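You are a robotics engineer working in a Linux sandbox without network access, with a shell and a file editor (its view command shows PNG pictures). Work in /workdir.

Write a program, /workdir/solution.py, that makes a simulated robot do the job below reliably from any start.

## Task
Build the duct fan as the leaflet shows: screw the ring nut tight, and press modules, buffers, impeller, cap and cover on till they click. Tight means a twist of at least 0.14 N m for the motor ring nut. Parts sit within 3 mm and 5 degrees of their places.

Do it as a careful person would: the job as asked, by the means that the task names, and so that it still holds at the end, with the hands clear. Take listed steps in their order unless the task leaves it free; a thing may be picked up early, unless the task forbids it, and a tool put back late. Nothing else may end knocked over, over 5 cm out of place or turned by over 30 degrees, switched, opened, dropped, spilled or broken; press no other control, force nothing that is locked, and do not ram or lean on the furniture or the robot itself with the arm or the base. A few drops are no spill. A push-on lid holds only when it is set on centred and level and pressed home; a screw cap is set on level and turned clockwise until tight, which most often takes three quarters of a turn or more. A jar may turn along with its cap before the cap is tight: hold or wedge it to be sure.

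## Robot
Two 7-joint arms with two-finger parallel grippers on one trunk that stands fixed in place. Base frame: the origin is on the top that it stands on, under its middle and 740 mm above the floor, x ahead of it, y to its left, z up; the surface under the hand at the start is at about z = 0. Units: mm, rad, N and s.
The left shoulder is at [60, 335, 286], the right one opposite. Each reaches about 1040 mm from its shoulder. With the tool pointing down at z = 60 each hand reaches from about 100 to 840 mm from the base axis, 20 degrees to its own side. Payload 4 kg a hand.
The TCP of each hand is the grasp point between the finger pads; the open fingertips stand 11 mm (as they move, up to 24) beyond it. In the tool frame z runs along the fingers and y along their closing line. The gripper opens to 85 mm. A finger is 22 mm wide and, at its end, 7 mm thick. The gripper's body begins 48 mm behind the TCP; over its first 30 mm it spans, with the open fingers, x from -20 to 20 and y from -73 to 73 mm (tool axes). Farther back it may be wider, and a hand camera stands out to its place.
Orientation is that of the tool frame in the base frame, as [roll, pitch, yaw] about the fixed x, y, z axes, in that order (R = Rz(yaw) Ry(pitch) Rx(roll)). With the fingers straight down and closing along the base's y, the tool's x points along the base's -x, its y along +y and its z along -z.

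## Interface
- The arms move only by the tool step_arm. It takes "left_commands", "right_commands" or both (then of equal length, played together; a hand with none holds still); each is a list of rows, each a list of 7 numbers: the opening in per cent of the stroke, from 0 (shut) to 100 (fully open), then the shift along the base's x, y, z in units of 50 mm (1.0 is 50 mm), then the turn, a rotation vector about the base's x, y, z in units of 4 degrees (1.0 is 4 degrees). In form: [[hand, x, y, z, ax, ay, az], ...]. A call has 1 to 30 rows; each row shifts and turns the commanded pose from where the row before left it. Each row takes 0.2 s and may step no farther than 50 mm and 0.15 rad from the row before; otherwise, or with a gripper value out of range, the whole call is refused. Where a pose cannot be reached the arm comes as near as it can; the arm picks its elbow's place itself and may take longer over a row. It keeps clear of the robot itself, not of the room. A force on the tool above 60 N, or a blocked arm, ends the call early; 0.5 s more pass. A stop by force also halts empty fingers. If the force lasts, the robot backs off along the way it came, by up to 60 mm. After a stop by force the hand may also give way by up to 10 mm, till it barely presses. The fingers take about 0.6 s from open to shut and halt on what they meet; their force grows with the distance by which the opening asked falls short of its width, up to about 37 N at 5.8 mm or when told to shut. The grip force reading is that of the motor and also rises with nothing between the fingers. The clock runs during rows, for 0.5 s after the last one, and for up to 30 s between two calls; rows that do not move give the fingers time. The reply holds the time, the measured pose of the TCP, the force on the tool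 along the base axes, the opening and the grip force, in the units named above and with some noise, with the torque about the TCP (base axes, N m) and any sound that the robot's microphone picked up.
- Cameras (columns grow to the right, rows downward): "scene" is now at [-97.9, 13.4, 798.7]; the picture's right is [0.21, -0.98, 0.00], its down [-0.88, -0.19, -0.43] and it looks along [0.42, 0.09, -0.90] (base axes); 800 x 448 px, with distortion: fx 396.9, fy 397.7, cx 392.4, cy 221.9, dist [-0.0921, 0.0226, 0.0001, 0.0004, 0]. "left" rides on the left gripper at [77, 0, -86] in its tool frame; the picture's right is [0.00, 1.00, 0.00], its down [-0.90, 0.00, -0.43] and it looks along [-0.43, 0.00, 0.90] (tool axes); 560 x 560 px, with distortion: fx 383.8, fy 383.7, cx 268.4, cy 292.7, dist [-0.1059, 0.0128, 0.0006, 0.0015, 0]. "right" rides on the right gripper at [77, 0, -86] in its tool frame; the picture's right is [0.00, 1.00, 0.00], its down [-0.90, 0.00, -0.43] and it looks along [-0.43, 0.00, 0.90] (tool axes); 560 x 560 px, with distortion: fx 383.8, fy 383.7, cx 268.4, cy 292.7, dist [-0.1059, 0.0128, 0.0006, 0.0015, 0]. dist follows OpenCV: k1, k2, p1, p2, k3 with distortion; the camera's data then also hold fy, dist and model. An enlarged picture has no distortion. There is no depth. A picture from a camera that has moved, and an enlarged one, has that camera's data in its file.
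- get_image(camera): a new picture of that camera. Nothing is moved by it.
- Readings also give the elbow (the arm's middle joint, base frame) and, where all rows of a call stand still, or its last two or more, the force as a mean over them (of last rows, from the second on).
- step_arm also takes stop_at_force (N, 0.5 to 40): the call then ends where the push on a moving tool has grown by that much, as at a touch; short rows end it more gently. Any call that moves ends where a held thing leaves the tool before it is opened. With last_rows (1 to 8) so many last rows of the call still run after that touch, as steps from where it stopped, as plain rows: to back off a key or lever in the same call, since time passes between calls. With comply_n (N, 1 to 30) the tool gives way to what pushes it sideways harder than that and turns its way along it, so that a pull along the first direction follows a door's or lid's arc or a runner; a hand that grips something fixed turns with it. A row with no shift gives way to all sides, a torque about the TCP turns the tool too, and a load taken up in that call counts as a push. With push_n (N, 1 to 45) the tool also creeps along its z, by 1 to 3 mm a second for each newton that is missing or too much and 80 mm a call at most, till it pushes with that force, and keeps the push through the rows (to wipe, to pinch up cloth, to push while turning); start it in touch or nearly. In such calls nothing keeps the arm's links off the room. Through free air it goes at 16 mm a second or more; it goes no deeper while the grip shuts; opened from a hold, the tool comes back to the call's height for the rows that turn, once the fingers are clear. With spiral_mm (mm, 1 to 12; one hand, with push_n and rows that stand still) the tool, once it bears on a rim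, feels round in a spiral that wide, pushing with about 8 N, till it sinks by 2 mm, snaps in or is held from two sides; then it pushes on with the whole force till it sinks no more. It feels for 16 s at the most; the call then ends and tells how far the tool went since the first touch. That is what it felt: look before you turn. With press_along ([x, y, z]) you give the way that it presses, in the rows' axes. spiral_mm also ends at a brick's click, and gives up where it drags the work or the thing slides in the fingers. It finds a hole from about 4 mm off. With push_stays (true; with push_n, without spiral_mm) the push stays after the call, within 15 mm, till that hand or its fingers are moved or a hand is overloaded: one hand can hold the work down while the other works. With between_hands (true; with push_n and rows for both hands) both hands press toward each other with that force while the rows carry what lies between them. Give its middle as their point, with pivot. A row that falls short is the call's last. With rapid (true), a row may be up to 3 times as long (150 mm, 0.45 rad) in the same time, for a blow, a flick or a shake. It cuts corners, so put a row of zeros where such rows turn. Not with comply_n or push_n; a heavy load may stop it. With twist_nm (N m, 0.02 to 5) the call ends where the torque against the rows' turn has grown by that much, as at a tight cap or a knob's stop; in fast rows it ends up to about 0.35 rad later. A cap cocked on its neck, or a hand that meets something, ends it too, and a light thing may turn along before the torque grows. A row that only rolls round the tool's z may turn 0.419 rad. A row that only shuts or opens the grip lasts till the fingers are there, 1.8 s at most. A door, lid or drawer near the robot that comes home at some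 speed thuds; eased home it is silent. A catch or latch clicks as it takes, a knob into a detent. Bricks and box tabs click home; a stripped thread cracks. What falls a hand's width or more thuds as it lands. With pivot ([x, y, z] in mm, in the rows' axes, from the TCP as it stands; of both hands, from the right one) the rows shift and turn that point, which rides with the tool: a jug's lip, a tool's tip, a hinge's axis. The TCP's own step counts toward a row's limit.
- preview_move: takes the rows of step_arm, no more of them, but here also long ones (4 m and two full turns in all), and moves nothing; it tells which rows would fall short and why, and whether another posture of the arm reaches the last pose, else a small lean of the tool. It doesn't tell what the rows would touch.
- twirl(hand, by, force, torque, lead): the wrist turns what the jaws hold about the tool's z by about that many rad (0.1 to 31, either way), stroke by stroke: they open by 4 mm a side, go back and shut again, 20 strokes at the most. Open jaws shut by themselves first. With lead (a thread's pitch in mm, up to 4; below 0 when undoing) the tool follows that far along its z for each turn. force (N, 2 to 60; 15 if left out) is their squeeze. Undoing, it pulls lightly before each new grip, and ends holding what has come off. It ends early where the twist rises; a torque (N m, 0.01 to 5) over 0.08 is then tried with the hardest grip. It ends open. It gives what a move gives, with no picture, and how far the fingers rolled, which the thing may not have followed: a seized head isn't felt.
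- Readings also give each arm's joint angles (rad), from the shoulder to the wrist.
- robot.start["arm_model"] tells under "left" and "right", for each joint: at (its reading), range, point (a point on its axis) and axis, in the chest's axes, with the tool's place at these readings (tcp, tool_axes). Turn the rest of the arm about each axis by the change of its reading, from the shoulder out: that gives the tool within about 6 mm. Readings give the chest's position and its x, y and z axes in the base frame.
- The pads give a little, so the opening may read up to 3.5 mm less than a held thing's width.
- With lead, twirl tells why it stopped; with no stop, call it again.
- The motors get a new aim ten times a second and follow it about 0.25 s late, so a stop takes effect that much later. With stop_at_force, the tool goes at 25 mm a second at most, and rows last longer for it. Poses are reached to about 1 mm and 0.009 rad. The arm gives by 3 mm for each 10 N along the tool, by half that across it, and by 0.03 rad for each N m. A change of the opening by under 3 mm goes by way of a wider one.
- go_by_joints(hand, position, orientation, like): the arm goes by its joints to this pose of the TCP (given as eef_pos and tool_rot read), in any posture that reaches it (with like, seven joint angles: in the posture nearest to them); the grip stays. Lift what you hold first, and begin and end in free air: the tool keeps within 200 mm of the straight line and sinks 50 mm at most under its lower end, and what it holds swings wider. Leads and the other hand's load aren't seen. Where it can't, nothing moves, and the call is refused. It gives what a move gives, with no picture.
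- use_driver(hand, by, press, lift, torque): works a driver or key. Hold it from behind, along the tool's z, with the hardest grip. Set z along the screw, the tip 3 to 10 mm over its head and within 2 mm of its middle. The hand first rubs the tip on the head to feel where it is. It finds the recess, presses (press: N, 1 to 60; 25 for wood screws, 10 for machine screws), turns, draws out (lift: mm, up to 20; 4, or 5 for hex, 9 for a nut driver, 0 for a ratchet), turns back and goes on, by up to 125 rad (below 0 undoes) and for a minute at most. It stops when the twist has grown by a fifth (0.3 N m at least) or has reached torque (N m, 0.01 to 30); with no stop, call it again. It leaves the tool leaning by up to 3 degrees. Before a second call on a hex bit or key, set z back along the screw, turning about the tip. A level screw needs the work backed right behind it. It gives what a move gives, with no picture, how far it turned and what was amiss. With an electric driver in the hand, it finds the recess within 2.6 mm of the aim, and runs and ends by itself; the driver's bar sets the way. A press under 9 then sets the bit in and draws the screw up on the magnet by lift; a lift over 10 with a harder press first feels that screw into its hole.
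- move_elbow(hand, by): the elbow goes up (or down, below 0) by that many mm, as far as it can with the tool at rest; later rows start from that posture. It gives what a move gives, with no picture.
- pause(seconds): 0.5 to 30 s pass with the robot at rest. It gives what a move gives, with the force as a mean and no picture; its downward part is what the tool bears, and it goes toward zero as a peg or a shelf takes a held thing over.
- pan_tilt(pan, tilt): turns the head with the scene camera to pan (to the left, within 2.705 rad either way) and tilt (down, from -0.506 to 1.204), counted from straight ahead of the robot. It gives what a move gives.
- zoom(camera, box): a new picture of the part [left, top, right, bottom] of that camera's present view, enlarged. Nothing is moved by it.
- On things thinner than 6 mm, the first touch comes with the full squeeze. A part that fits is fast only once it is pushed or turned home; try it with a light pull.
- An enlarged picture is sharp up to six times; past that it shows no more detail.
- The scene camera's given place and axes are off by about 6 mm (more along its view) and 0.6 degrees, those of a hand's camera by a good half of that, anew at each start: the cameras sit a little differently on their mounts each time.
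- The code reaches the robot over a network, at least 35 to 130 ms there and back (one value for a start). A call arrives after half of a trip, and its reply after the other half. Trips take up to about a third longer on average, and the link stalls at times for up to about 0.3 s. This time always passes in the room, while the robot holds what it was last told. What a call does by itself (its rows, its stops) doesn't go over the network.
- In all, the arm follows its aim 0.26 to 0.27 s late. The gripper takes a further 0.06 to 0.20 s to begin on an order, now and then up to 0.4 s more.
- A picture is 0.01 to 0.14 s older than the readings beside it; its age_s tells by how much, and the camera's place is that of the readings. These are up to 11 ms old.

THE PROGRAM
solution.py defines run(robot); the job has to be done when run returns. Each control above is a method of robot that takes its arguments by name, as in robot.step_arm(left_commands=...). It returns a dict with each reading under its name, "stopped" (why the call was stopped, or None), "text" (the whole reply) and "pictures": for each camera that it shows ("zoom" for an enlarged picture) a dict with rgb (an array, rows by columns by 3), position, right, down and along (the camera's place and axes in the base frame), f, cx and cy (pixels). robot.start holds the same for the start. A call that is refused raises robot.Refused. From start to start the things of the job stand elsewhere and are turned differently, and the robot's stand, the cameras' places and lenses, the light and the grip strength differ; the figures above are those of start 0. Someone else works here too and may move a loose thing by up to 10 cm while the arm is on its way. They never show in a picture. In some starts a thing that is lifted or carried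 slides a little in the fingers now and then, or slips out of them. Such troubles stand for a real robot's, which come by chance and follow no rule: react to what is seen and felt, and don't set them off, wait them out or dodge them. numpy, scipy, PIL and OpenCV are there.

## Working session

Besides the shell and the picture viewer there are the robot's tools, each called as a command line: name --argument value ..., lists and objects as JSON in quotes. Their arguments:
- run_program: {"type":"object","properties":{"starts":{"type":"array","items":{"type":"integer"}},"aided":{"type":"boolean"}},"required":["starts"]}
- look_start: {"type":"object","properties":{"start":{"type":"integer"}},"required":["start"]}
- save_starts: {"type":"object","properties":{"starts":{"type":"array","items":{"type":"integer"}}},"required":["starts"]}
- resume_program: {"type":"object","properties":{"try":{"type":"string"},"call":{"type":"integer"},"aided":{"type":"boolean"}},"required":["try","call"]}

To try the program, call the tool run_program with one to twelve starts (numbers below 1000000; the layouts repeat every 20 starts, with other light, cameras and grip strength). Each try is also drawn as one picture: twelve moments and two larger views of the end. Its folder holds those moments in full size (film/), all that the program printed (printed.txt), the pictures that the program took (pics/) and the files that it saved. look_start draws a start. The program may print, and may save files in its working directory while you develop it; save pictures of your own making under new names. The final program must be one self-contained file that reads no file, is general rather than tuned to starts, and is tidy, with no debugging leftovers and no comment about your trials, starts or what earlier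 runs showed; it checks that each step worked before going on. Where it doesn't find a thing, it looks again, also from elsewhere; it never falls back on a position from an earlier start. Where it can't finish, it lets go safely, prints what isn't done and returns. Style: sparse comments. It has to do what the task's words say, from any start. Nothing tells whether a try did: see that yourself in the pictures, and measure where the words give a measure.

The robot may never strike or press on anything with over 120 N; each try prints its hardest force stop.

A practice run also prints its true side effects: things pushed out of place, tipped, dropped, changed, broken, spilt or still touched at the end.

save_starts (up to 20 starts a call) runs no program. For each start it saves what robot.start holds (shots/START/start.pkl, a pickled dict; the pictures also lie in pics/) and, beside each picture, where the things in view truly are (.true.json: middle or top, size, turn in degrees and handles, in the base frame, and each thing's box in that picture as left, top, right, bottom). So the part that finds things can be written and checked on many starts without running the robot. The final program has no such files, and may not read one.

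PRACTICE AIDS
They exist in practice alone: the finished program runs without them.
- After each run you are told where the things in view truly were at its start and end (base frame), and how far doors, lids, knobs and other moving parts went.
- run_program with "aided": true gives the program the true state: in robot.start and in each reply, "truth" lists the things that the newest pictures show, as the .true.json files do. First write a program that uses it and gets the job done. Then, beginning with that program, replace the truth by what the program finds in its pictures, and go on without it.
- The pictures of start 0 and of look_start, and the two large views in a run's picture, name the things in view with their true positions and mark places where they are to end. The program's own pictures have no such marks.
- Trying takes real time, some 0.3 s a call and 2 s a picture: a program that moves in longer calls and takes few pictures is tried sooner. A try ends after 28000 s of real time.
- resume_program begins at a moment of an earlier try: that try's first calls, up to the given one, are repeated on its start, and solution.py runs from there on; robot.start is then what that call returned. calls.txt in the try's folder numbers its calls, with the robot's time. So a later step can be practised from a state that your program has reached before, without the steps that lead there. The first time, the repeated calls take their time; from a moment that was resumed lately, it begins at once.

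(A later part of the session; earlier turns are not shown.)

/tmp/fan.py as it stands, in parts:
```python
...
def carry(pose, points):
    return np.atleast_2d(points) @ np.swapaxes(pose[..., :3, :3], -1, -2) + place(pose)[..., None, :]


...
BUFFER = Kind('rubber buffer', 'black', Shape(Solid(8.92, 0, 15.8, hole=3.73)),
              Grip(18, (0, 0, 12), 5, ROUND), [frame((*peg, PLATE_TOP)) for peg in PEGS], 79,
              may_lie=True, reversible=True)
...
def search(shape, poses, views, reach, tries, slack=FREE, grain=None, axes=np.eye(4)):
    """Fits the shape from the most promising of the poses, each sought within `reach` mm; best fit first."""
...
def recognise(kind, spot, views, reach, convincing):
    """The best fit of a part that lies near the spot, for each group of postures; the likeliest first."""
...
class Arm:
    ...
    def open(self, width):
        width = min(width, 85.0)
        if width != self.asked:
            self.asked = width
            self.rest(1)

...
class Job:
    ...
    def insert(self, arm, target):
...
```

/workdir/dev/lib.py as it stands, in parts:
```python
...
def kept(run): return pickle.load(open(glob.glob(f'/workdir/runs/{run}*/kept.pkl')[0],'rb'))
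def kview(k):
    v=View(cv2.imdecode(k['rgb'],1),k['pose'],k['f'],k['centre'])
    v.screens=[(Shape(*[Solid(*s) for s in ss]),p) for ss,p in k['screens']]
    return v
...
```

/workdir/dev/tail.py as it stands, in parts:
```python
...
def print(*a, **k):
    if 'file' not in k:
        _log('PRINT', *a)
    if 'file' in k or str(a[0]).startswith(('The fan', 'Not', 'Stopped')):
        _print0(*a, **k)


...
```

run_program --starts '[102]' --aided true

```text
start 102: the program ran to its end; ended at 15 s after 14 calls; force stops 0; side effects: none; picture: runs/039_start102/film.png
truly, at the start (base frame, mm): fan motor middle [171.0, -111.0, 44.0], turned -107.0 degrees; air guide ring middle [475.0, 195.0, 28.0], turned -90.0 degrees; motor ring nut middle [274.0, -179.0, 16.0], turned -77.0 degrees; timer module middle [381.0, -432.0, 19.0], turned -166.0 degrees; humidity module middle [213.0, -193.0, 21.0], turned -90.0 degrees; terminal block middle [443.0, -363.0, 21.0], turned 1.0 degrees; rubber buffer middle [244.0, -286.0, 17.0], turned -17.0 degrees; rubber buffer middle [525.0, -292.0, 17.0], turned -106.0 degrees; rubber buffer middle [183.0, -266.0, 8.0], turned -23.0 degrees; rubber buffer middle [320.0, -92.0, 17.0], turned 67.0 degrees; fan impeller middle [397.0, -197.0, 21.0], turned 95.0 degrees; shaft cap middle [443.0, 93.0, 17.0], turned -98.0 degrees; fan grille cover middle [413.0, 373.0, 45.0], turned -84.0 degrees; duct fan leaflet middle [670.0, 25.0, 133.0], turned -90.0 degrees; fan housing middle [325.0, 25.0, 44.0], turned -90.0 degrees; duct fan work board middle [375.0, 25.0, 34.0], turned -90.0 degrees
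truly, at the end (base frame, mm): fan motor middle [171.0, -111.0, 44.0], turned -107.0 degrees; air guide ring middle [475.0, 195.0, 28.0], turned -90.0 degrees; motor ring nut middle [274.0, -179.0, 16.0], turned -77.0 degrees; timer module middle [381.0, -432.0, 19.0], turned -166.0 degrees; humidity module middle [213.0, -193.0, 21.0], turned -90.0 degrees; terminal block middle [443.0, -363.0, 21.0], turned 1.0 degrees; rubber buffer middle [244.0, -286.0, 17.0], turned -17.0 degrees; rubber buffer middle [525.0, -292.0, 17.0], turned -106.0 degrees; rubber buffer middle [183.0, -266.0, 8.0], turned -23.0 degrees; rubber buffer middle [320.0, -92.0, 17.0], turned 67.0 degrees; fan impeller middle [397.0, -197.0, 21.0], turned 95.0 degrees; shaft cap middle [443.0, 93.0, 17.0], turned -98.0 degrees; fan grille cover middle [413.0, 373.0, 45.0], turned -84.0 degrees
```

View /workdir/runs/039_start102/leaf.png

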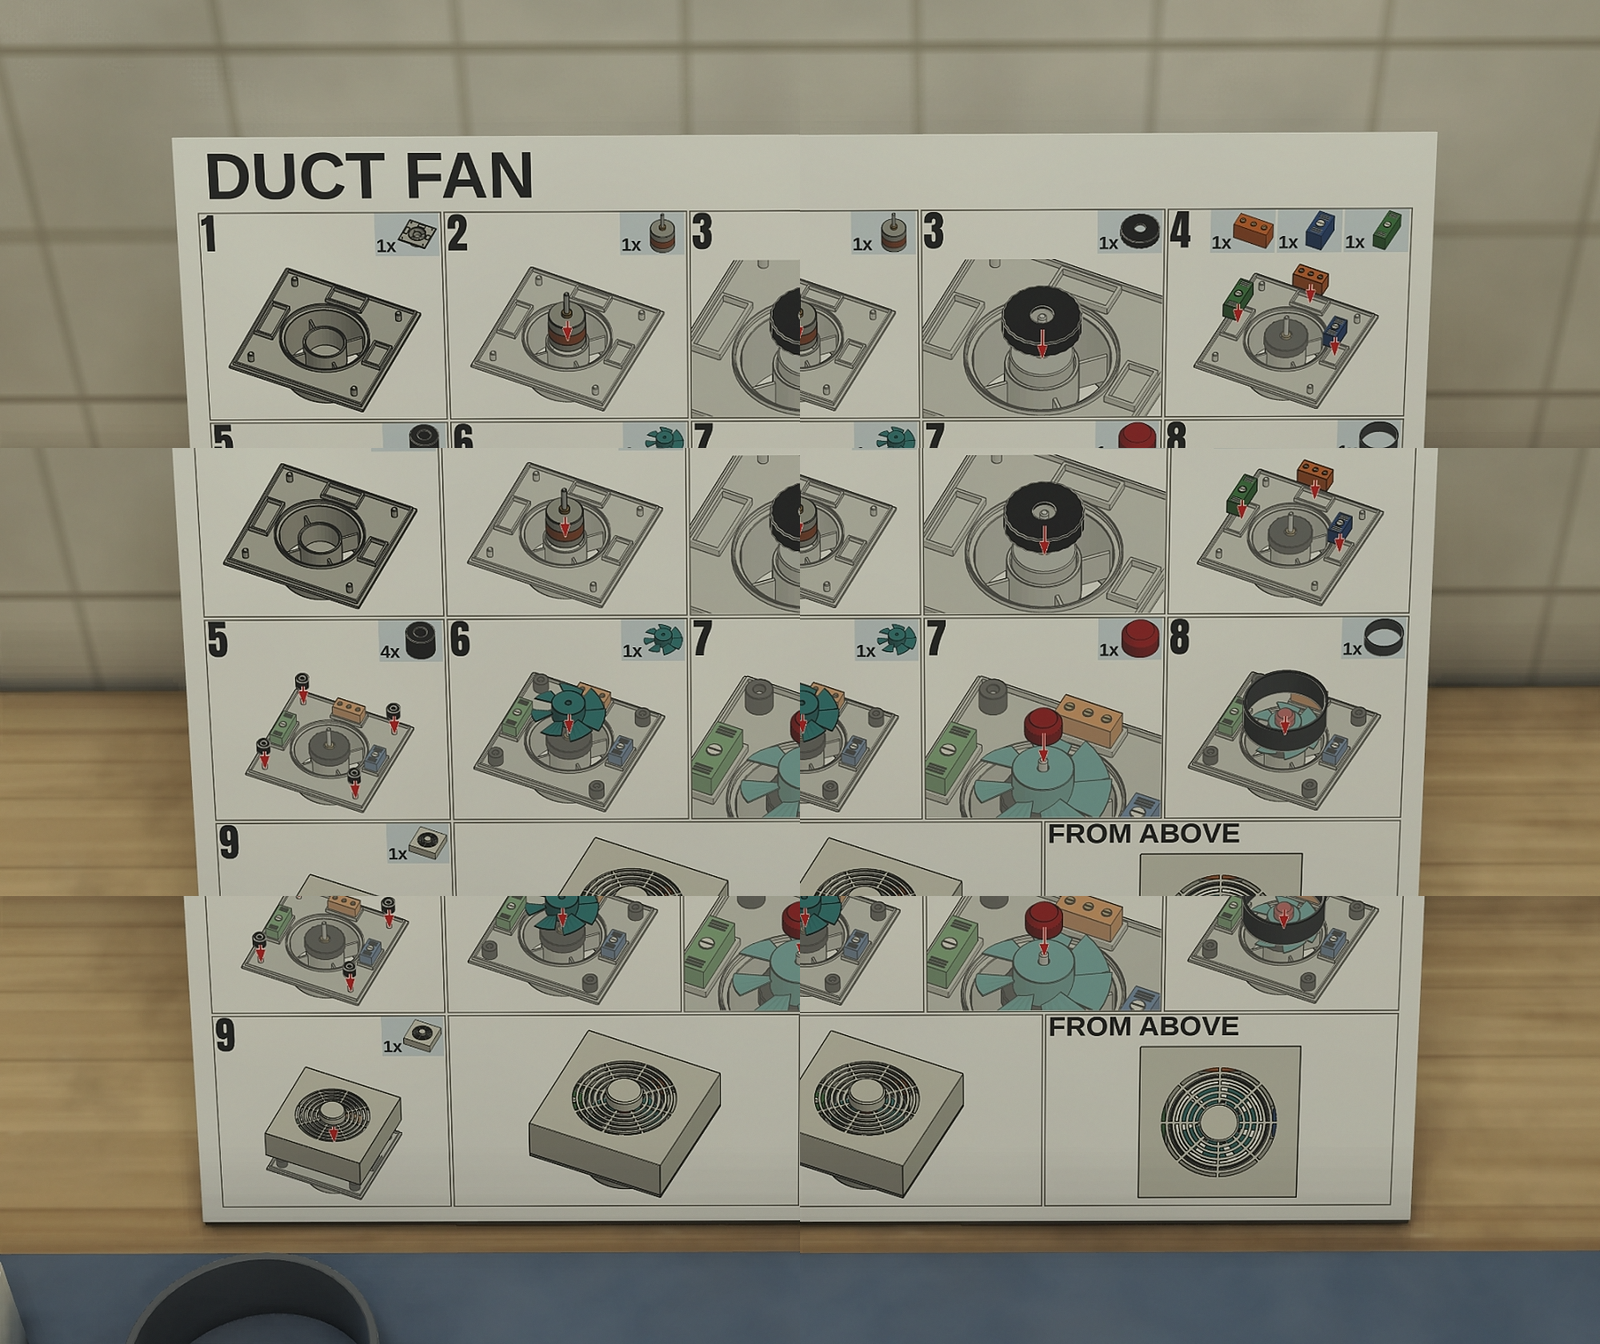

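```bash
cd /workdir; export OMP_NUM_THREADS=1; cat > /tmp/s4.py <<'E'
import sys; sys.path.insert(0,'/workdir/dev')
from lib import *
K=kept('036_start118')
for name in K:
    if name[:4] in ('d062','d063'):
        vs=[kview(v) for v in K[name]['views']][:2]
        for reach in 18,22,26:
            t=time.time(); f=recognise(BUFFER,np.array([516.45,-453.7,0]),vs,reach,0.6)[0]
            print(name,reach,'%.2f'%f.support,carry(f.pose,BUFFER.shape.middle)[0],'%.1fs'%(time.time()-t))
E
python3 /tmp/s4.py
python3 - <<'E'
import re,glob,numpy as np
errs=[]
for f in glob.glob('runs/03[4-8]_*/log.txt'):
    for l in open(f):
        m=re.search(r'loose (.*) mid \[(.*?)\] lean .* err \[(.*?)\]',l)
        if m and int(l[1:5])<62:
            e=np.array(m[3].split(),float)
            if np.hypot(*e[:2])<40: errs.append((round(np.hypot(*e[:2]),1),m[1],m[2],e[2],f[5:17]))
errs.sort(); print(len(errs),np.percentile([e[0] for e in errs],[50,90,99])); print(*errs[-8:],sep='\n')
E
```

```text
d062_inspect_rubber_buffer 18 0.33 [ 510.81 -466.84   30.01] 0.8s
d062_inspect_rubber_buffer 22 0.58 [ 501.94 -440.3    17.24] 0.8s
d062_inspect_rubber_buffer 26 0.67 [ 501.4  -440.05   17.65] 0.1s
d063_inspect_rubber_buffer 18 0.37 [ 511.07 -466.95   32.33] 0.7s
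d063_inspect_rubber_buffer 22 0.59 [ 502.15 -440.55   17.63] 0.8s
d063_inspect_rubber_buffer 26 0.68 [ 501.65 -440.3    17.97] 0.1s
410 [2.8   5.91  9.664]
(np.float64(9.2), 'rubber buffer', ' 486.49 -290.77   16.9 ', np.float64(-0.1), '036_start108')
(np.float64(9.2), 'terminal block', ' 348.42 -245.15   16.76', np.float64(-0.24), '035_start103')
(np.float64(9.3), 'rubber buffer', ' 229.54 -458.98   16.9 ', np.float64(-0.1), '036_start118')
(np.float64(9.7), 'impeller', ' 573.13 -326.14   18.19', np.float64(1.19), '036_start119')
(np.float64(10.6), 'cover', '318.15 452.15  44.18', np.float64(-0.82), '038_start112')
(np.float64(12.9), 'terminal block', ' 490.99 -430.22   11.41', np.float64(-9.59), '034_start76/')
(np.float64(13.4), 'ring nut', ' 200.76 -399.76   23.78', np.float64(8.78), '034_start70/')
(np.float64(19.9), 'rubber buffer', ' 516.48 -453.7     7.9 ', np.float64(-9.1), '036_start118')
```

```bash
cd /workdir; ls; wc -l src/*; cat dev/build.sh; ls runs | tail -20
```

```text
dev
pics
runs
shots
solution.py
src
src_020
src_024
src_028
src_034b
start0
  248 src/a_geom.py
  132 src/b_models.py
  338 src/c_vision.py
  313 src/d_arm.py
  306 src/e_world.py
  178 src/f_plan.py
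  285 src/g_job.py
 1800 total
#!/bin/bash
cd /workdir
if [ "$1" = final ]; then cat src/[a-z]_*.py | grep -v '# DEV$' > solution.py; else cat src/[a-z]_*.py dev/tail.py > solution.py; fi
python3 -m pyflakes solution.py 2>/dev/null | head; python3 -c "import ast;ast.parse(open('solution.py').read())"
035_start60
035_start71
036_start101
036_start108
036_start113
036_start114
036_start115
036_start118
036_start119
036_start41
037_start114
038_start102
038_start104
038_start109
038_start110
038_start112
038_start114
038_start116
038_start117
039_start102
```

```bash
cd /workdir; cat src/a_geom.py src/b_models.py
```

```text
"""Builds the duct fan. Every part is found by eye, measured in the fingers and fitted by feel.

Lengths are in mm, angles in rad, poses are 4 x 4 matrices in the base frame.
"""
import re
from dataclasses import dataclass
from functools import lru_cache
from itertools import chain, combinations, islice, product

import cv2
import numpy as np
from scipy.optimize import least_squares
from scipy.spatial.transform import Rotation

X, Y, Z = np.eye(3)
DEG = np.pi / 180


class Trouble(Exception):
    """A step did not work out."""


class Blocked(Trouble):
    """The arm cannot go where it is asked to, and has not moved there."""


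class Missing(Trouble):
    """A part is nowhere to be seen."""


# ---------------------------------------------------------------- geometry

def frame(position=(0, 0, 0), turn=(0, 0, 0)):
    """Poses from positions and rotation vectors."""
    position, turn = np.broadcast_arrays(np.asarray(position, float), np.asarray(turn, float))
    pose = np.zeros(position.shape[:-1] + (4, 4))
    pose[..., :3, :3] = Rotation.from_rotvec(np.array(turn).reshape(-1, 3)).as_matrix().reshape(turn.shape + (3,))
    pose[..., :3, 3] = position
    pose[..., 3, 3] = 1
    return pose


def about(axis, angles):
    return frame(turn=np.multiply.outer(angles, axis))


def spins(count, period=2 * np.pi):
    return about(Z, np.arange(count) * period / count)


def from_axes(position, axes):
    return frame(position, Rotation.from_matrix(np.array(axes, float).T).as_rotvec())


def products(*poses):
    """Every product of one pose from each of the sets."""
    result = np.eye(4)[None]
    for factor in poses:
        result = (result[:, None] @ np.reshape(factor, (1, -1, 4, 4))).reshape(-1, 4, 4)
    return result


inv = np.linalg.inv


def place(pose):
    return pose[..., :3, 3]


def carry(pose, points):
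    return np.atleast_2d(points) @ np.swapaxes(pose[..., :3, :3], -1, -2) + place(pose)[..., None, :]


def lowest(pose, points):
    return (pose[..., 2, :3] @ points.T).min(-1) + pose[..., 2, 3]


def raised(pose, by):
    return frame(np.multiply.outer(by, Z)) @ pose


def rotation_of(pose):
    return Rotation.from_matrix(pose[..., :3, :3]).as_rotvec()


def length(v):
    return np.sqrt(dot(v, v))


def unit(v):
    return v / (length(v)[..., None] + 1e-12)


def dot(a, b):
    return np.einsum('...i,...i', a, b)


def angle_between(a, b):
    return np.arccos(np.clip(dot(unit(a), unit(b)), -1, 1))


def angle_about(axis, a, b):
    return np.arctan2(dot(axis, np.cross(a, b)), dot(a, b) - dot(a, axis) * dot(b, axis))


def pointing(position, way):
    """The pose at a position whose z axis is turned the shortest way to point along `way`."""
    return frame(position, unit(np.cross(Z, way) + 1e-9 * X) * angle_between(Z, way))


def lean(pose):
    """How far the z axis of a pose is off the vertical, pointing up."""
    return angle_between(pose[..., :3, 2], Z)


def outline(size, count):
    """Points, tangents and outward normals round a circle (a radius) or a rectangle (two half sides)."""
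    if np.isscalar(size):
        a = np.arange(count) * 2 * np.pi / count
        normal = np.c_[np.cos(a), np.sin(a), 0 * a]
        points = normal * size
    else:
        normal = np.repeat([X, Y, -X, -Y], count // 4, axis=0)
        along = np.tile(np.linspace(-0.85, 0.85, count // 4), 4)
        points = (normal + np.cross(Z, normal) * along[:, None]) * [*size, 0]
    return points, np.cross(Z, normal), normal


def outside(size, x, y):
    return np.hypot(x, y) - size if np.isscalar(size) else np.maximum(abs(x) - size[0], abs(y) - size[1])


@dataclass
class Solid:
    """An upright cylinder or box, perhaps hollow. It `shows` all its edges, only a bright top, or nothing."""
    size: object
    low: float
    high: float
    hole: object = None
    at: tuple = (0, 0)
    shows: str = 'all'
    opaque: bool = True

    def distance(self, points):
        x, y, z = points[..., 0] - self.at[0], points[..., 1] - self.at[1], points[..., 2]
        side = outside(self.size, x, y)
        if self.hole is not None:
            side = np.maximum(side, -outside(self.hole, x, y))
        end = np.maximum(self.low - z, z - self.high)
        return np.hypot(np.maximum(side, 0), np.maximum(end, 0)) + np.minimum(np.maximum(side, end), 0)

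    def corners(self):
        if np.isscalar(self.size):
            ring = outline(self.size, 16)[0]
        else:
            ring = np.array([(x, y, 0) for x in (-1, 0, 1) for y in (-1, 0, 1) if x or y]) * [*self.size, 0]
        return np.vstack([ring + [*self.at, z] for z in (self.low, self.high)])

    def edges(self, eyes, step):
        """Yields points on the edges, their tangents, and the way to the darker side where that is known."""
        if self.shows == 'nothing':
            return
        top = self.shows == 'top'
        for size, sign in (self.size, 1), (self.hole, -1):
            if size is not None:
                points, tangents, normals = outline(size, 4 * max(4, round(1.6 * np.mean(size) / step)))
                for z in [self.high] if top else [self.low, self.high]:
                    yield points + [*self.at, z], tangents, normals * sign * top
        if not top:
            if np.isscalar(self.size):
                way = eyes[:, :2] - self.at
                spread = np.arccos(np.minimum(1, self.size / length(way)))
                a = np.arctan2(way[:, 1], way[:, 0]) + np.outer([-1, 1], spread)
                feet = self.size * np.stack([np.cos(a), np.sin(a), 0 * a], -1)[:, :, None]
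            else:
                feet = np.array([(x, y, 0) for x in (-1, 1) for y in (-1, 1)]) * [*self.size, 0]
            for foot in feet:
                yield foot + [*self.at, 0] + np.outer(np.arange(self.low + step / 2, self.high, step), Z), Z, 0 * Z


def polar(radius, angle, z):
    return np.stack(np.broadcast_arrays(radius * np.cos(angle), radius * np.sin(angle), z), -1)


@dataclass
class Line:
    """An edge drawn through some points. Seen from above, it is `darker` to its left (1) or its right (-1)."""
    points: np.ndarray
    darker: int = 0

    def edges(self, eyes, step):
        for start, end in zip(self.points, self.points[1:]):
            count = max(1, round(length(end - start) / step))
            tangent = unit(end - start)
            yield np.linspace(start, end, 2 * count + 1)[1::2], tangent, self.darker * np.cross(Z, tangent)


class Shape:
    def __init__(self, *solids, lines=(), step=None):
        self.solids, self.lines = solids, tuple(lines)
        self.corners = np.vstack([solid.corners() for solid in solids])
        self.middle = (self.corners.min(0) + self.corners.max(0)) / 2
        self.radius = length(self.corners - self.middle).max()
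        self.step = step or self.radius / 12

    def distance(self, points):
        return np.min([solid.distance(points) for solid in self.solids], axis=0)

    def edges(self, eyes):
        """The edges as seen from each of the eyes, and an evenly spaced choice of their points in sight."""
        pieces = [np.broadcast_arrays(*piece, eyes[:, None])[:3]
                  for source in self.solids + self.lines for piece in source.edges(eyes, self.step)]
        points, tangents, darker = (np.concatenate(column, 1) for column in zip(*pieces))
        steps = np.geomspace(1, self.radius, 14)[:, None]
        rays = points[:, :, None] + unit(eyes[:, None] - points)[:, :, None] * steps
        clear = np.min([solid.distance(rays) for solid in self.solids if solid.opaque], axis=(0, 3)) > -0.08
        broadside = length(np.cross(tangents, unit(eyes[:, None] - points)))
        return points, tangents, darker, clear & (np.arange(points.shape[1]) * 0.618 % 1 < 1.3 * broadside)


def turned_over(shape):
    return frame(shape.middle, np.pi * Y) @ frame(-shape.middle)


def clearance(things, points, cap=40.0):
    """Distance of each point from the nearest of the (shape, pose) things, up to a cap."""
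    flat = points.reshape(-1, 3)
    result = np.full(len(flat), cap)
    for start, (shape, pose) in product(range(0, len(flat), 30000), things):
        batch = flat[start:start + 30000]
        near = start + np.flatnonzero(length(batch - carry(pose, shape.middle)[0]) < shape.radius + cap)
        if len(near):
            result[near] = np.minimum(result[near], shape.distance(carry(inv(pose), flat[near])))
    return result.reshape(points.shape[:-1])


def gap(shape, poses, things):
    """How near the shape, at each of the poses, comes to the things."""
    room = clearance(things, carry(poses, shape.corners)).min(1)
    marks = np.vstack([carry(pose, other.corners) for other, pose in things])
    marks = marks[length(marks - place(poses).mean(0)) < 130 + length(np.ptp(place(poses), axis=0)) / 2]
    return np.minimum(room, clearance([(shape, np.eye(4))], carry(inv(poses), marks)).min(1, initial=np.inf))


def hidden(things, points, eye):
    """Whether one of the things is at each point or between it and the eye."""
    rays = points[:, None] + unit(eye - points)[:, None] * np.r_[0:12:2, 12:120:4][:, None]
    return clearance(things, rays, 1.0).min(1) < 0.4


# ---------------------------------------------------------------- the things

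@dataclass
class Grip:
    """Pads `width` apart, centred on `centre`, with the fingertips `depth` beyond it."""
    width: float
    centre: tuple
    depth: float
    turns: np.ndarray


@dataclass(eq=False)
class Kind:
    """A part, with its origin under the middle of its foot.

    It meets its seat when its foot is at the height `entry`. It looks the same in so many
    `folds` of a turn (0: it is round), and if `keyed` it only fits in those.
    """
    name: str
    colour: str
    shape: Shape
    grip: Grip
    seats: list
    entry: float
    folds: int = 0
    keyed: bool = False
    spare_grips: tuple = ()
    may_lie: bool = False
    reversible: bool = False
    clicks: bool = True


ROUND, ACROSS, ENDS = spins(24), spins(2), spins(2) @ about(Z, np.pi / 2)
BOARD_TOP, PLATE_TOP = 9, 68
PEGS = [(x, y) for x in (-66, 66) for y in (-66, 66)]


def module(name, colour, half, seat, screws=()):
    slots = [side * (half - 3.5 - 2.5 * k) for side in (-1, 1) for k in range(3) if not screws]
    vents = [Line(np.array([(x + 0.53 * edge, y, 22) for y in (-6, 6)]), edge) for x in slots for edge in (-1, 1)]
    heads = [Solid(3.2, 22, 22.8, at=(x, 0)) for x in screws] or [Solid(5.05, 22, 22.7, shows='top')]
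    shape = Shape(Solid((half - 0.23, 8.75), 0, 22), *heads, lines=vents)
    spare = Grip(18, (0, 0, 11), 4, ACROSS), Grip(2 * half, (0, 0, 11), 4, ENDS)
    return Kind(name, colour, shape, Grip(18, (0, 0, 15), 5, ACROSS), [seat], 74.2, 2, True, spare, True)


def blade(angle):
    sweep = np.linspace(-1, 1, 6)
    return Line(np.vstack([polar(25, angle - 0.29, 3), polar(44, angle + 0.35 * sweep, 7.4 + 5.25 * sweep),
                           polar(25, angle + 0.29, 11.8)]))


MOTOR = Kind('motor', 'steel',
             Shape(Solid(22, 0, 12.4), Solid(22, 12.4, 28.2), Solid(22, 28.2, 41.5), Solid(20.5, 41.5, 42.4, shows='top'),
                   Solid(5.85, 42.4, 47.2), Solid(2.95, 47.2, 78.5)),
             Grip(6, (0, 0, 62), 11, ROUND), [frame((0, 0, 33))], 64,
             spare_grips=(Grip(44, (0, 0, 26), 8, ROUND),), may_lie=True, clicks=False)
NUT = Kind('ring nut', 'dark', Shape(Solid(27.13, 0, 12, hole=24), Solid(26.3, 10.1, 13.2, hole=7.83)),
           Grip(54.5, (0, 0, 8.5), 4, ROUND), [frame((0, 0, 65))], 80, may_lie=True, clicks=False)
TERMINAL = module('terminal block', 'orange', 20, frame((67, 0, PLATE_TOP), Z * np.pi / 2), screws=(-13, 0, 13))
HUMIDITY = module('humidity module', 'blue', 16, frame((0, -67, PLATE_TOP)))
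TIMER = module('timer module', 'green', 24, frame((0, 67, PLATE_TOP)))
BUFFER = Kind('rubber buffer', 'black', Shape(Solid(8.92, 0, 15.8, hole=3.73)),
              Grip(18, (0, 0, 12), 5, ROUND), [frame((*peg, PLATE_TOP)) for peg in PEGS], 79,
              may_lie=True, reversible=True)
IMPELLER = Kind('impeller', 'teal',
                Shape(Solid(19.85, 0, 24, shows='top'), Solid(3.25, 24, 24.1),
                      Solid(44, 0, 13, hole=19, shows='nothing', opaque=False),
                      lines=map(blade, np.arange(7) * 2 * np.pi / 7)),
                Grip(39.5, (0, 0, 19.5), 4.5, ROUND), [frame((0, 0, 80))], 112, 7)
CAP = Kind('shaft cap', 'red', Shape(Solid(12, 0, 9.75), Solid(9, 9.75, 14, shows='top')),
           Grip(24, (0, 0, 8), 4, ROUND), [frame((0, 0, 104))], 112, may_lie=True)
RING = Kind('air guide ring', 'dark', Shape(Solid(50.46, 0, 37, hole=47.1)),
            Grip(3.5, (0, 48.8, 33), 5, ROUND), [frame((0, 0, PLATE_TOP))], 72.5,
            may_lie=True, reversible=True, clicks=False)
COVER = Kind('cover', 'white',
             Shape(Solid((86, 86), 0, 56.5), Solid(21.9, 56.5, 70, shows='top'),
                   lines=[Line(polar(61.9, np.linspace(0.1, 0.68, 5) + k * np.pi / 4, 56.5), 1) for k in range(8)], step=6),
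             Grip(44, (0, 0, 65), 5, ROUND), [frame((0, 0, PLATE_TOP))], 73.3, 4, True)
ORDER = MOTOR, NUT, TERMINAL, HUMIDITY, TIMER, BUFFER, IMPELLER, CAP, RING, COVER
PLAINEST_FIRST = IMPELLER, TERMINAL, HUMIDITY, TIMER, CAP, COVER, RING, NUT, MOTOR, BUFFER

HOUSING = Shape(Solid((86, 86), 0, PLATE_TOP, hole=46.85, shows='nothing'),
                Solid((82.4, 82.4), PLATE_TOP, 73.3, (80.3, 80.3), shows='top'),
                Solid(52.97, PLATE_TOP, 72.5, 50.85, shows='top'),
                Solid(25.46, 0, 63.9, 22.13, shows='top'),
                Solid((11.77, 22.64), PLATE_TOP, 74.2, (9.33, 20.27), (67, 0), 'top'),
                Solid((18.54, 11.77), PLATE_TOP, 74.2, (16.29, 9.33), (0, -67), 'top'),
                Solid((26.53, 11.77), PLATE_TOP, 74.2, (24.28, 9.33), (0, 67), 'top'),
                *(Solid(3.15, PLATE_TOP, 78.7, at=peg, shows='top') for peg in PEGS), step=5)
CRADLE = Shape(*(Solid((26, 26), 0, PLATE_TOP, at=(x, y)) for x in (-73, 73) for y in (-73, 73)))
BOARD = Solid((180, 450), -50, BOARD_TOP, at=(50, 0))
BENCH = Shape(BOARD, Solid((1500, 1500), -100, 0))
WALLS = Shape(Solid((1000, 1500), 0, 1500, hole=(900, 648), at=(-430, 0)))
LEAFLET, LEAFLET_STAND = Shape(Solid((90, 246), 0, 335, at=(90, 0))), frame(243 * X, 36 * DEG * Y)
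POLE = Shape(Solid((40, 20), 0, 400, at=(-22, 0)), Solid((95, 40), 400, 900, at=(-95, 0)))
POLE_FOOT = Shape(Solid(47, 0, 70), Solid((80, 24), 75, 130))

# Logarithmic red and blue against green, and the range of brightness against that of the board.
COLOURS = {'board': (-0.115, 0.15, -3, 3), 'wood': (0.175, -0.28, -3, 3), 'steel': (0, 0, -0.7, 3),
           'dark': (0, 0, -3, 0.2), 'black': (0, 0, -3, -0.6), 'white': (0, 0, 0.35, 3),
           'blue': (-0.3, 0.38, -3, 3), 'green': (-0.46, -0.36, -3, 3), 'red': (1.08, 0.06, -3, 3),
           'teal': (-0.62, 0.05, -3, 3), 'orange': (0.6, -0.65, -3, 3)}


def tip(width):
    """How far the fingertips stand beyond the TCP at an opening."""
    return 11 + (np.sqrt(57.1 ** 2 - (width / 2 - 4.9) ** 2) - 43) * 13 / 13.9


@lru_cache(None)
def fingers(width):
    end = tip(width)
    blocks = [(11, 0, 7.5, 37.5, 0), (11, 7.5, 15, 37.5, 7), (19.5, 0, 33, 57, 36)]
    return Shape(Solid((20, 73), -100, -48),
                 *(Solid((half, (far - near) / 2), end - back, end - front, at=(0, side * (width + near + far) / 2))
                   for half, near, far, back, front in blocks for side in (-1, 1)))


WRIST = Shape(Solid(38, -170, -100), Solid(42, -260, -215), Solid((18, 14), -121, -83, at=(82, 0)),
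              Solid((19, 46), -168, -142, at=(54, 0)), Solid((14, 15), -125, -82, at=(-43, 0)))


@lru_cache(None)
def hand(width):
    return Shape(*fingers(width).solids, *WRIST.solids)


DOWN = about(Y, np.pi)
CLUTTER = 100  # no loose part stands higher
```

```bash
cd /workdir; cat src/c_vision.py
```

```text
# ---------------------------------------------------------------- pictures

def camera_pose(picture):
    return from_axes(picture['position'], [picture[axis] for axis in ('right', 'down', 'along')])


def ball(centre, radius):
    return centre + radius * np.vstack([outline(1.0, 8)[0], Z * 0.7, -Z * 0.7])


def sample(image, pixels):
    return cv2.remap(image, pixels.astype(np.float32), None, cv2.INTER_LINEAR, borderMode=cv2.BORDER_REPLICATE)


@lru_cache(16)
def blurred(view, sigma):
    return cv2.GaussianBlur(view.log, (0, 0), sigma)


class View:
    """A picture without distortion. The things in `screens` may hide what is looked at."""

    def __init__(self, rgb, pose, f, centre):
        self.rgb, self.pose, self.f, self.centre = rgb, pose, f, np.array(centre, float)
        self.log = np.log(rgb.astype(np.float32) + 14)
        self.screens = []

    def smooth(self, sigma):
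        return blurred(self, 1.25 ** round(np.log(sigma) / np.log(1.25)))

    @property
    def eye(self):
        return place(self.pose)

    def project(self, points):
        seen = (points - self.eye) @ self.pose[:3, :3]
        return self.centre + self.f * seen[..., :2] / seen[..., 2:]

    def ray(self, pixels):
        flat = (pixels - self.centre) / self.f
        return unit(flat @ self.pose[:3, :2].T + self.pose[:3, 2])

    def at_height(self, pixels, z):
        ray = self.ray(pixels)
        return self.eye + ray * ((z - self.eye[2]) / ray[..., 2])[..., None]

    def scale(self, point):
        """Pixels per mm at a point."""
        return self.f / dot(point - self.eye, self.pose[:3, 2])

    def holds(self, pixels):
        return ((pixels > 3) & (pixels < np.array(self.rgb.shape[1::-1]) - 4)).all(-1)

    def behind(self, things, points):
        """Which of the points are seen within the outline of one of the things."""
        mask = np.zeros(self.rgb.shape[:2], np.uint8)
        for shape, pose in things:
            for solid in shape.solids:
                corners = carry(pose, solid.corners())
                if self.scale(corners).min() > 0:
                    cv2.fillConvexPoly(mask, cv2.convexHull(self.project(corners).clip(-9999, 9999).astype(np.int32)), 1)
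        return sample(cv2.dilate(mask, np.ones((7, 7))), self.project(points)) > 0

    def edges(self, shape, poses):
        """For each pose: edge points, their pixels, the normals there, the side that is darker, and what is in sight."""
        points, tangents, darker, shown = shape.edges(carry(inv(poses), self.eye[None])[:, 0])
        pixels = self.project(carry(poses, points))
        normals = unit(self.project(carry(poses, points + 0.1 * tangents)) - pixels)[..., ::-1] * [1, -1]
        polarity = np.sign(dot(self.project(carry(poses, points + 0.1 * darker)) - pixels, normals))
        return points, pixels, normals, polarity, shown & (self.scale(carry(poses, points)) > 0)

    def match(self, shape, poses, reach, grain=None):
        """How well the edges of each pose show in the picture when shifted by up to `reach` mm.

        Gives the scores by shift, and the shifts in pixels.
        """
        grain = grain or shape.radius / 22
        pitch = max(1.0, grain * self.scale(carry(poses[0], shape.middle)[0]))
        _, pixels, normals, polarity, shown = self.edges(shape, poses)
        shown &= self.holds(pixels)
        pixels = pixels.clip(0, self.rgb.shape[1::-1])
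        span = int(np.ceil(reach * self.scale(carry(poses[0], shape.middle)[0]) / pitch))
        low = pixels.min((0, 1)) - (span + 2) * pitch
        cells = np.round((pixels - low) / pitch).astype(int)
        grid = low + pitch * np.stack(np.meshgrid(*map(np.arange, cells.max((0, 1)) + span + 3)), -1)
        image = sample(self.smooth(max(0.6, 0.55 * pitch)), grid)
        down, right = np.gradient(image, axis=(0, 1))
        responses = np.empty((12, 3, *grid.shape[:2]), np.float32)
        for trio, a in zip(responses, np.arange(12) * np.pi / 12):
            across, along = right * np.cos(a) + down * np.sin(a), down * np.cos(a) - right * np.sin(a)
            strength = np.maximum(length(across) - 1.5 * length(along), 0) * self.holds(grid)
            strength = (0.5 * strength / (strength + 0.04) + 0.6 * strength / (strength + 0.25)).astype(np.float32)
            trio[:] = [cv2.GaussianBlur(strength * wanted, (0, 0), 0.8) for wanted in (1, across.sum(2) < 0, across.sum(2) > 0)]
        windows = np.lib.stride_tricks.sliding_window_view(responses, (2 * span + 1,) * 2, axis=(2, 3))
        turn = np.round(np.arctan2(normals[..., 1], normals[..., 0]) * 12 / np.pi).astype(int) % 24
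        sides = (polarity * np.where(turn < 12, 1, -1)).astype(int)
        scores = [(windows[t[s] % 12, side[s], c[s, 1] - span, c[s, 0] - span].sum(0) - 0.1 * s.sum()) / len(s)
                  for t, side, c, s in zip(turn, sides, cells, shown)]
        shifts = np.stack(np.meshgrid(*[np.arange(-span, span + 1) * pitch] * 2), -1)
        return np.reshape(scores, (len(poses), -1)), shifts.reshape(-1, 2)

    def nearest_edges(self, pixels, normals, polarity, reach, sigma):
        """How far along each normal the picture has an edge, and how clear it is."""
        t = np.arange(-int(2 * reach / sigma) - 3, int(2 * reach / sigma) + 4) * sigma / 2
        lines = pixels[:, None] + t[:, None] * normals[:, None]
        aside = normals[:, None, ::-1] * [1, -1] * 2 * sigma
        profile = sum(sample(self.smooth(sigma), lines + k * aside) for k in (-1, 0, 1)) / 3
        slope, t = profile[:, 4:] - profile[:, :-4], t[2:-2]
        strength = length(slope) * (polarity[:, None] * slope.sum(2) <= 0)
        before, middle, after = strength[:, :-2], strength[:, 1:-1], strength[:, 2:]
        peaks = middle * ((middle >= before) & (middle > after))
        best = np.arange(len(pixels)), np.argmax(peaks / (peaks + 0.25) * np.exp(-(t[1:-1] / reach) ** 2), axis=1)
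        vertex = (before - after)[best] / (2 * (before - 2 * middle + after)[best] - 1e-9)
        return t[1:-1][best[1]] + np.clip(vertex, -1, 1) * sigma / 2, peaks[best] ** 2 / (peaks[best] ** 2 + 0.07 ** 2)


@dataclass
class Fit:
    pose: np.ndarray
    support: float
    evidence: float


FREE = np.array([20, 20, 20, 0.5, 0.5, 0.5])
UPRIGHT = np.array([20, 20, 20, 0.002, 0.002, 0.5])
LEVEL = np.array([5, 5, 5, 0.01, 0.01, 0.01])


def fit(shape, pose, views, reaches, slack=FREE, axes=np.eye(4)):
    """Moves the pose until the shape's edges lie on those in the views, sought within each reach in turn.

    `slack` is how far the pose is expected to shift and turn, along and about the given axes.
    Several views may each be off by a little.
    """
    stiffness = np.r_[slack, np.full(2 * len(views), 0.25 if len(views) > 1 else 0.001)] ** -2.0
    moved = np.zeros(len(stiffness))
    free = [None] * len(views)
    for turn, reach in enumerate(reaches):
        middle = carry(pose, shape.middle)[0]
        normal_matrix, pull, agreement = np.diag(stiffness), -moved * stiffness, []
        for index, view in enumerate(views):
            points, pixels, normals, polarity, shown = (a[0] for a in view.edges(shape, pose[None]))
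            points = carry(pose, points)
            if turn in (0, len(reaches) // 2):
                free[index] = ~hidden(view.screens, points, view.eye)
            use = shown & free[index] & view.holds(pixels)
            if use.sum() < 8:
                continue
            points, pixels, normals, scale = points[use], pixels[use], normals[use], view.scale(middle)
            own = slice(6 + 2 * index, 8 + 2 * index)
            sigma = max(0.8, 0.12 * scale, reach * scale / 10)
            offset, clear = view.nearest_edges(pixels + moved[own] * scale, normals, polarity[use],
                                               max(2.0, reach * scale), sigma)
            weight = clear / (1 + (offset / max(0.8, 0.45 * reach * scale)) ** 2) ** 2
            shifts = np.stack([dot(view.project(points + 0.01 * a) - pixels, normals) for a in np.eye(3)], -1)
            shifts /= 0.01 * scale
            rates = np.zeros((len(points), len(moved)))
            rates[:, :6] = np.c_[shifts @ axes[:3, :3], np.cross(points - middle, shifts) @ axes[:3, :3]]
            rates[:, own] = normals
            trust = weight / (0.5 + 0.5 * reach) ** 2
            normal_matrix += rates.T @ (rates * trust[:, None])
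            pull += rates.T @ (trust * offset / scale)
            agreement.append(weight)
            view.dbg = pixels + moved[own] * scale, weight, moved[own] * scale  # DEV
        step = np.linalg.solve(normal_matrix, pull)
        moved += step
        pose = frame(middle + axes[:3, :3] @ step[:3], axes[:3, :3] @ step[3:6]) @ frame(-middle) @ pose
    agreement = np.concatenate([np.zeros(4), *agreement])
    return Fit(pose, agreement.mean(), (agreement - 0.3).sum())


def crossing(views, pixels, guess):
    """The point nearest to the rays through one pixel of each view; the guess gives what they leave open."""
    across = [np.eye(3) - np.outer(ray, ray) for ray in map(View.ray, views, pixels)]
    pull = sum(a @ (view.eye - guess) for a, view in zip(across, views))
    return guess + np.linalg.solve(sum(across) + 1e-3 * np.eye(3), pull)


def search(shape, poses, views, reach, tries, slack=FREE, grain=None, axes=np.eye(4)):
    """Fits the shape from the most promising of the poses, each sought within `reach` mm; best fit first."""
    middles = carry(poses, shape.middle)[:, 0]
    scores, seen = 0, []
    for view in views:
        by_shift, shifts = view.match(shape, poses, reach, grain)
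        scores = scores + by_shift.max(1)
        seen.append(view.project(middles) + shifts[by_shift.argmax(1)])
    size = grain or shape.radius / 22
    fits = []
    for index in np.argsort(-scores)[:tries]:
        pixels = [pixel[index] for pixel in seen]
        found = crossing(views, pixels, middles[index])
        reaches = np.geomspace(3.5 * size, 0.8, 9)
        fits.append(fit(shape, frame(found - middles[index]) @ poses[index], views, reaches, slack, axes))
    return sorted(fits, key=lambda f: -f.evidence)


def sight_housing(view, housing):
    """The housing as it appears in one view, sought widely."""
    nearer = frame(np.outer(np.arange(-21, 22, 3.5), unit(view.eye - carry(housing, HOUSING.middle)[0])))
    starts = products(nearer, housing, about(Z, np.array([-0.8, 0, 0.8]) * DEG))
    found = search(HOUSING, starts, [view], 26, 3, LEVEL * 2, 0.7)[0]
    return fit(HOUSING, found.pose, [view], [1.2, 1, 0.8, 0.6, 0.6], LEVEL)


def calibrate(sightings, housing):
    """From (view, apparent pose) pairs of the housing: the correction to the camera's mount, and the true pose."""
    marks = np.vstack([outline(80.0, 8)[0], 0 * Z]) + 72 * Z

    def unknowns(x):
        return frame(x[:3], x[3:6] / 1000), housing @ frame(x[6:9], Z * x[9] / 1000)

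    def misfit(x):
        correction, pose = unknowns(x)
        errors = [view.project(carry(view.pose @ inv(view.pose @ correction) @ pose, marks))
                  - view.project(carry(apparent, marks)) for view, apparent in sightings]
        return np.r_[np.ravel(errors), x[:6] / 15, x[8] / 1.5]

    return unknowns(least_squares(misfit, np.zeros(10), loss='soft_l1').x)


def postures(kind):
    """The ways a part may lie, in groups: upright, propped up, on a side, upside down."""
    yaws = spins(round(36 / kind.folds), 2 * np.pi / kind.folds) if kind.folds else np.eye(4)[None]
    if kind is COVER:
        return [yaws, products(yaws, about(X, np.pi))]
    groups = [yaws, products(frame(turn=outline(15 * DEG, 8)[0]), yaws)]
    if kind.keyed:
        groups += [products(yaws, about(axis, np.pi / 2)) for axis in (X, -X, Y, -Y)]
    elif kind.may_lie:
        groups += [products(spins(12, np.pi), about(axis, np.array([72, 90, 108]) * DEG))
                   for axis in ([Y] if kind.reversible else [Y, -Y])]
    return groups if kind.reversible else groups + [products(yaws, about(X, np.pi))]


def resting(shape, poses, spot):
    """The poses, moved so that the shape's middle is over the spot and its lowest point level with it."""
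    middles = carry(poses, shape.middle)[..., 0, :]
    return raised(frame(spot - middles * [1, 1, 0]) @ poses, -lowest(poses, shape.corners))


def recognise(kind, spot, views, reach, convincing):
    """The best fit of a part that lies near the spot, for each group of postures; the likeliest first."""
    upright, *others = (resting(kind.shape, group, spot) for group in postures(kind))
    fits = search(kind.shape, upright, views, reach, 3, UPRIGHT)[:1]
    if fits[0].support < convincing:
        fits += [search(kind.shape, group, views, reach, 3)[0] for group in others]
    recognise.dbg = list(fits)  # DEV
    return sorted(fits, key=lambda f: -f.evidence - (10 + 0.1 * abs(f.evidence)) * (f is fits[0]))


def floor_at(bench, points):
    """The height of the board or the table under the points."""
    return BOARD_TOP * (BOARD.distance(carry(inv(bench), points) * [1, 1, 0]) < 0)


def level_with(view, housing):
    """The housing's pose, moved along the line of sight to its proper height."""
    plate = view.at_height(view.project(carry(housing, Z * PLATE_TOP)[0]), PLATE_TOP)
    return frame(plate * [1, 1, 0], rotation_of(housing) * Z)


def find_housing(view):
    """Looks for the housing all over a picture of the table."""
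    fits = [search(HOUSING, products(frame((x, y, 0)), about(Z, np.array([-3, 0, 3]) * DEG)), [view], 60, 1, LEVEL, 2)[0]
            for x in (220, 320, 420) for y in range(-300, 301, 100)]
    return level_with(view, max(fits, key=lambda f: f.evidence).pose)


class Survey:
    """The table or the housing's top, pieced together from views in which the `screens` are left out."""
    PITCH = 2.0

    def __init__(self, views, bench, on_housing=False):
        self.views, self.bench, self.lift = views, bench, (PLATE_TOP - BOARD_TOP) * on_housing
        spans = ((-86, 86),) * 2 if on_housing else ((-60 - place(bench)[0], 440), (-634, 634))
        x, y = (centre + np.arange(*span, self.PITCH) for centre, span in zip(place(bench), spans))
        self.grid = np.stack(np.meshgrid(x, y, [12.0 + self.lift]), -1)[:, :, 0]
        on_board = floor_at(bench, self.grid)[..., None] > 0
        board = (0, 0, 0.47) if on_housing else (*COLOURS['board'][:2], 0)
        plain = np.where(on_board, board, [*COLOURS['wood'][:2], 0.16])
        self.colour, self.source = plain.copy(), np.full(plain.shape[:2], -1)
        margin = np.zeros(plain.shape[:2])
        for index, view in enumerate(views):
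            pixels = view.project(self.grid)
            inside = np.minimum(pixels, view.rgb.shape[1::-1] - pixels).min(-1) - 3
            inside *= (view.scale(self.grid) > 0) & ~view.behind(view.screens, self.grid)
            if (inside > 0).any():
                colour = sample(view.smooth(1.0), pixels) @ np.array([(1, -1, 0), (0, -1, 1), (1 / 3,) * 3]).T
                colour -= np.median((colour - plain)[inside > 0], axis=0)
                better = inside > margin
                self.colour[better], self.source[better], margin[better] = colour[better], index, inside[better]
        shaded = self.colour[..., 2] < -0.3
        off_board = BOARD.distance(carry(inv(bench), self.grid)) > 4
        misfits = {name: length(self.colour[..., :2] - tint[:2]) for name, tint in COLOURS.items()}
        misfits['board'] += 0.2 * shaded + off_board
        self.nearest = np.min(list(misfits.values()), axis=0)

    def strike_out(self, shape, pose):
        for index, view in enumerate(self.views):
            covered = cv2.dilate(view.behind([(shape, pose)], self.grid).astype(np.uint8), np.ones((5, 5)))
            self.source[(covered > 0) & (self.source == index)] = -1

    def patches(self, kind):
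        """Yields where the part's colour is densest: the density, the spot on the floor, and the view."""
        *tint, darkest, brightest = COLOURS[kind.colour]
        shade = self.colour[..., 2]
        mask = (length(self.colour[..., :2] - tint) <= self.nearest) & (darkest < shade) & (shade < brightest)
        mask = cv2.morphologyEx((mask & (self.source >= 0)).astype(np.float32), cv2.MORPH_OPEN, np.ones((2, 2)))
        size = kind.shape.radius / self.PITCH
        disc = cv2.getStructuringElement(cv2.MORPH_ELLIPSE, (2 * round(0.9 * size) + 1,) * 2)
        density = cv2.GaussianBlur(cv2.filter2D(mask, -1, disc / disc.sum()), (0, 0), size / 4)
        while density.max() > 0.07:
            cell = np.unravel_index(density.argmax(), density.shape)
            distance = length(self.grid - self.grid[cell])
            view = self.views[self.source.flat[np.argmin(np.where(self.source >= 0, distance, np.inf))]]
            spot = view.at_height(view.project(self.grid[cell]), self.lift + 5 + kind.shape.middle[2])
            yield density[cell], np.r_[spot[:2], self.lift + floor_at(self.bench, spot[None])], view
            density[distance < 1.3 * kind.shape.radius] = 0

    def find(self, kind, doubted, lenient):
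        """The pose of the likeliest part of this kind, if any, other than the doubted ones."""
        plain = 0.78 if kind is BUFFER else 0.65 if self.lift else 0.57
        best, best_score = None, plain - 0.18 * lenient
        for density, spot, view in islice(self.patches(kind), 9 + len(doubted)):
            found = recognise(kind, spot, [view], 4 + 0.45 * kind.shape.radius, 0.45)[0]
            middle = carry(found.pose, kind.shape.middle)[0]
            height = middle[2] - lowest(found.pose, kind.shape.corners)
            under = view.at_height(view.project(middle), spot[2] + height) - height * Z
            on_its_rim = kind in (NUT, RING) and abs(found.pose[2, 2]) < 0.5
            score = found.support + 0.4 * min(density, 0.5) - 0.25 * on_its_rim
            if score > best_score and all(length((under - part.middle)[:2]) > 20 for part in doubted if part.kind is kind):
                best, best_score = resting(kind.shape, found.pose, under), score
            if best_score > max(plain, 0.68):
                break
        self.dbg = best_score  # DEV
        return best
```

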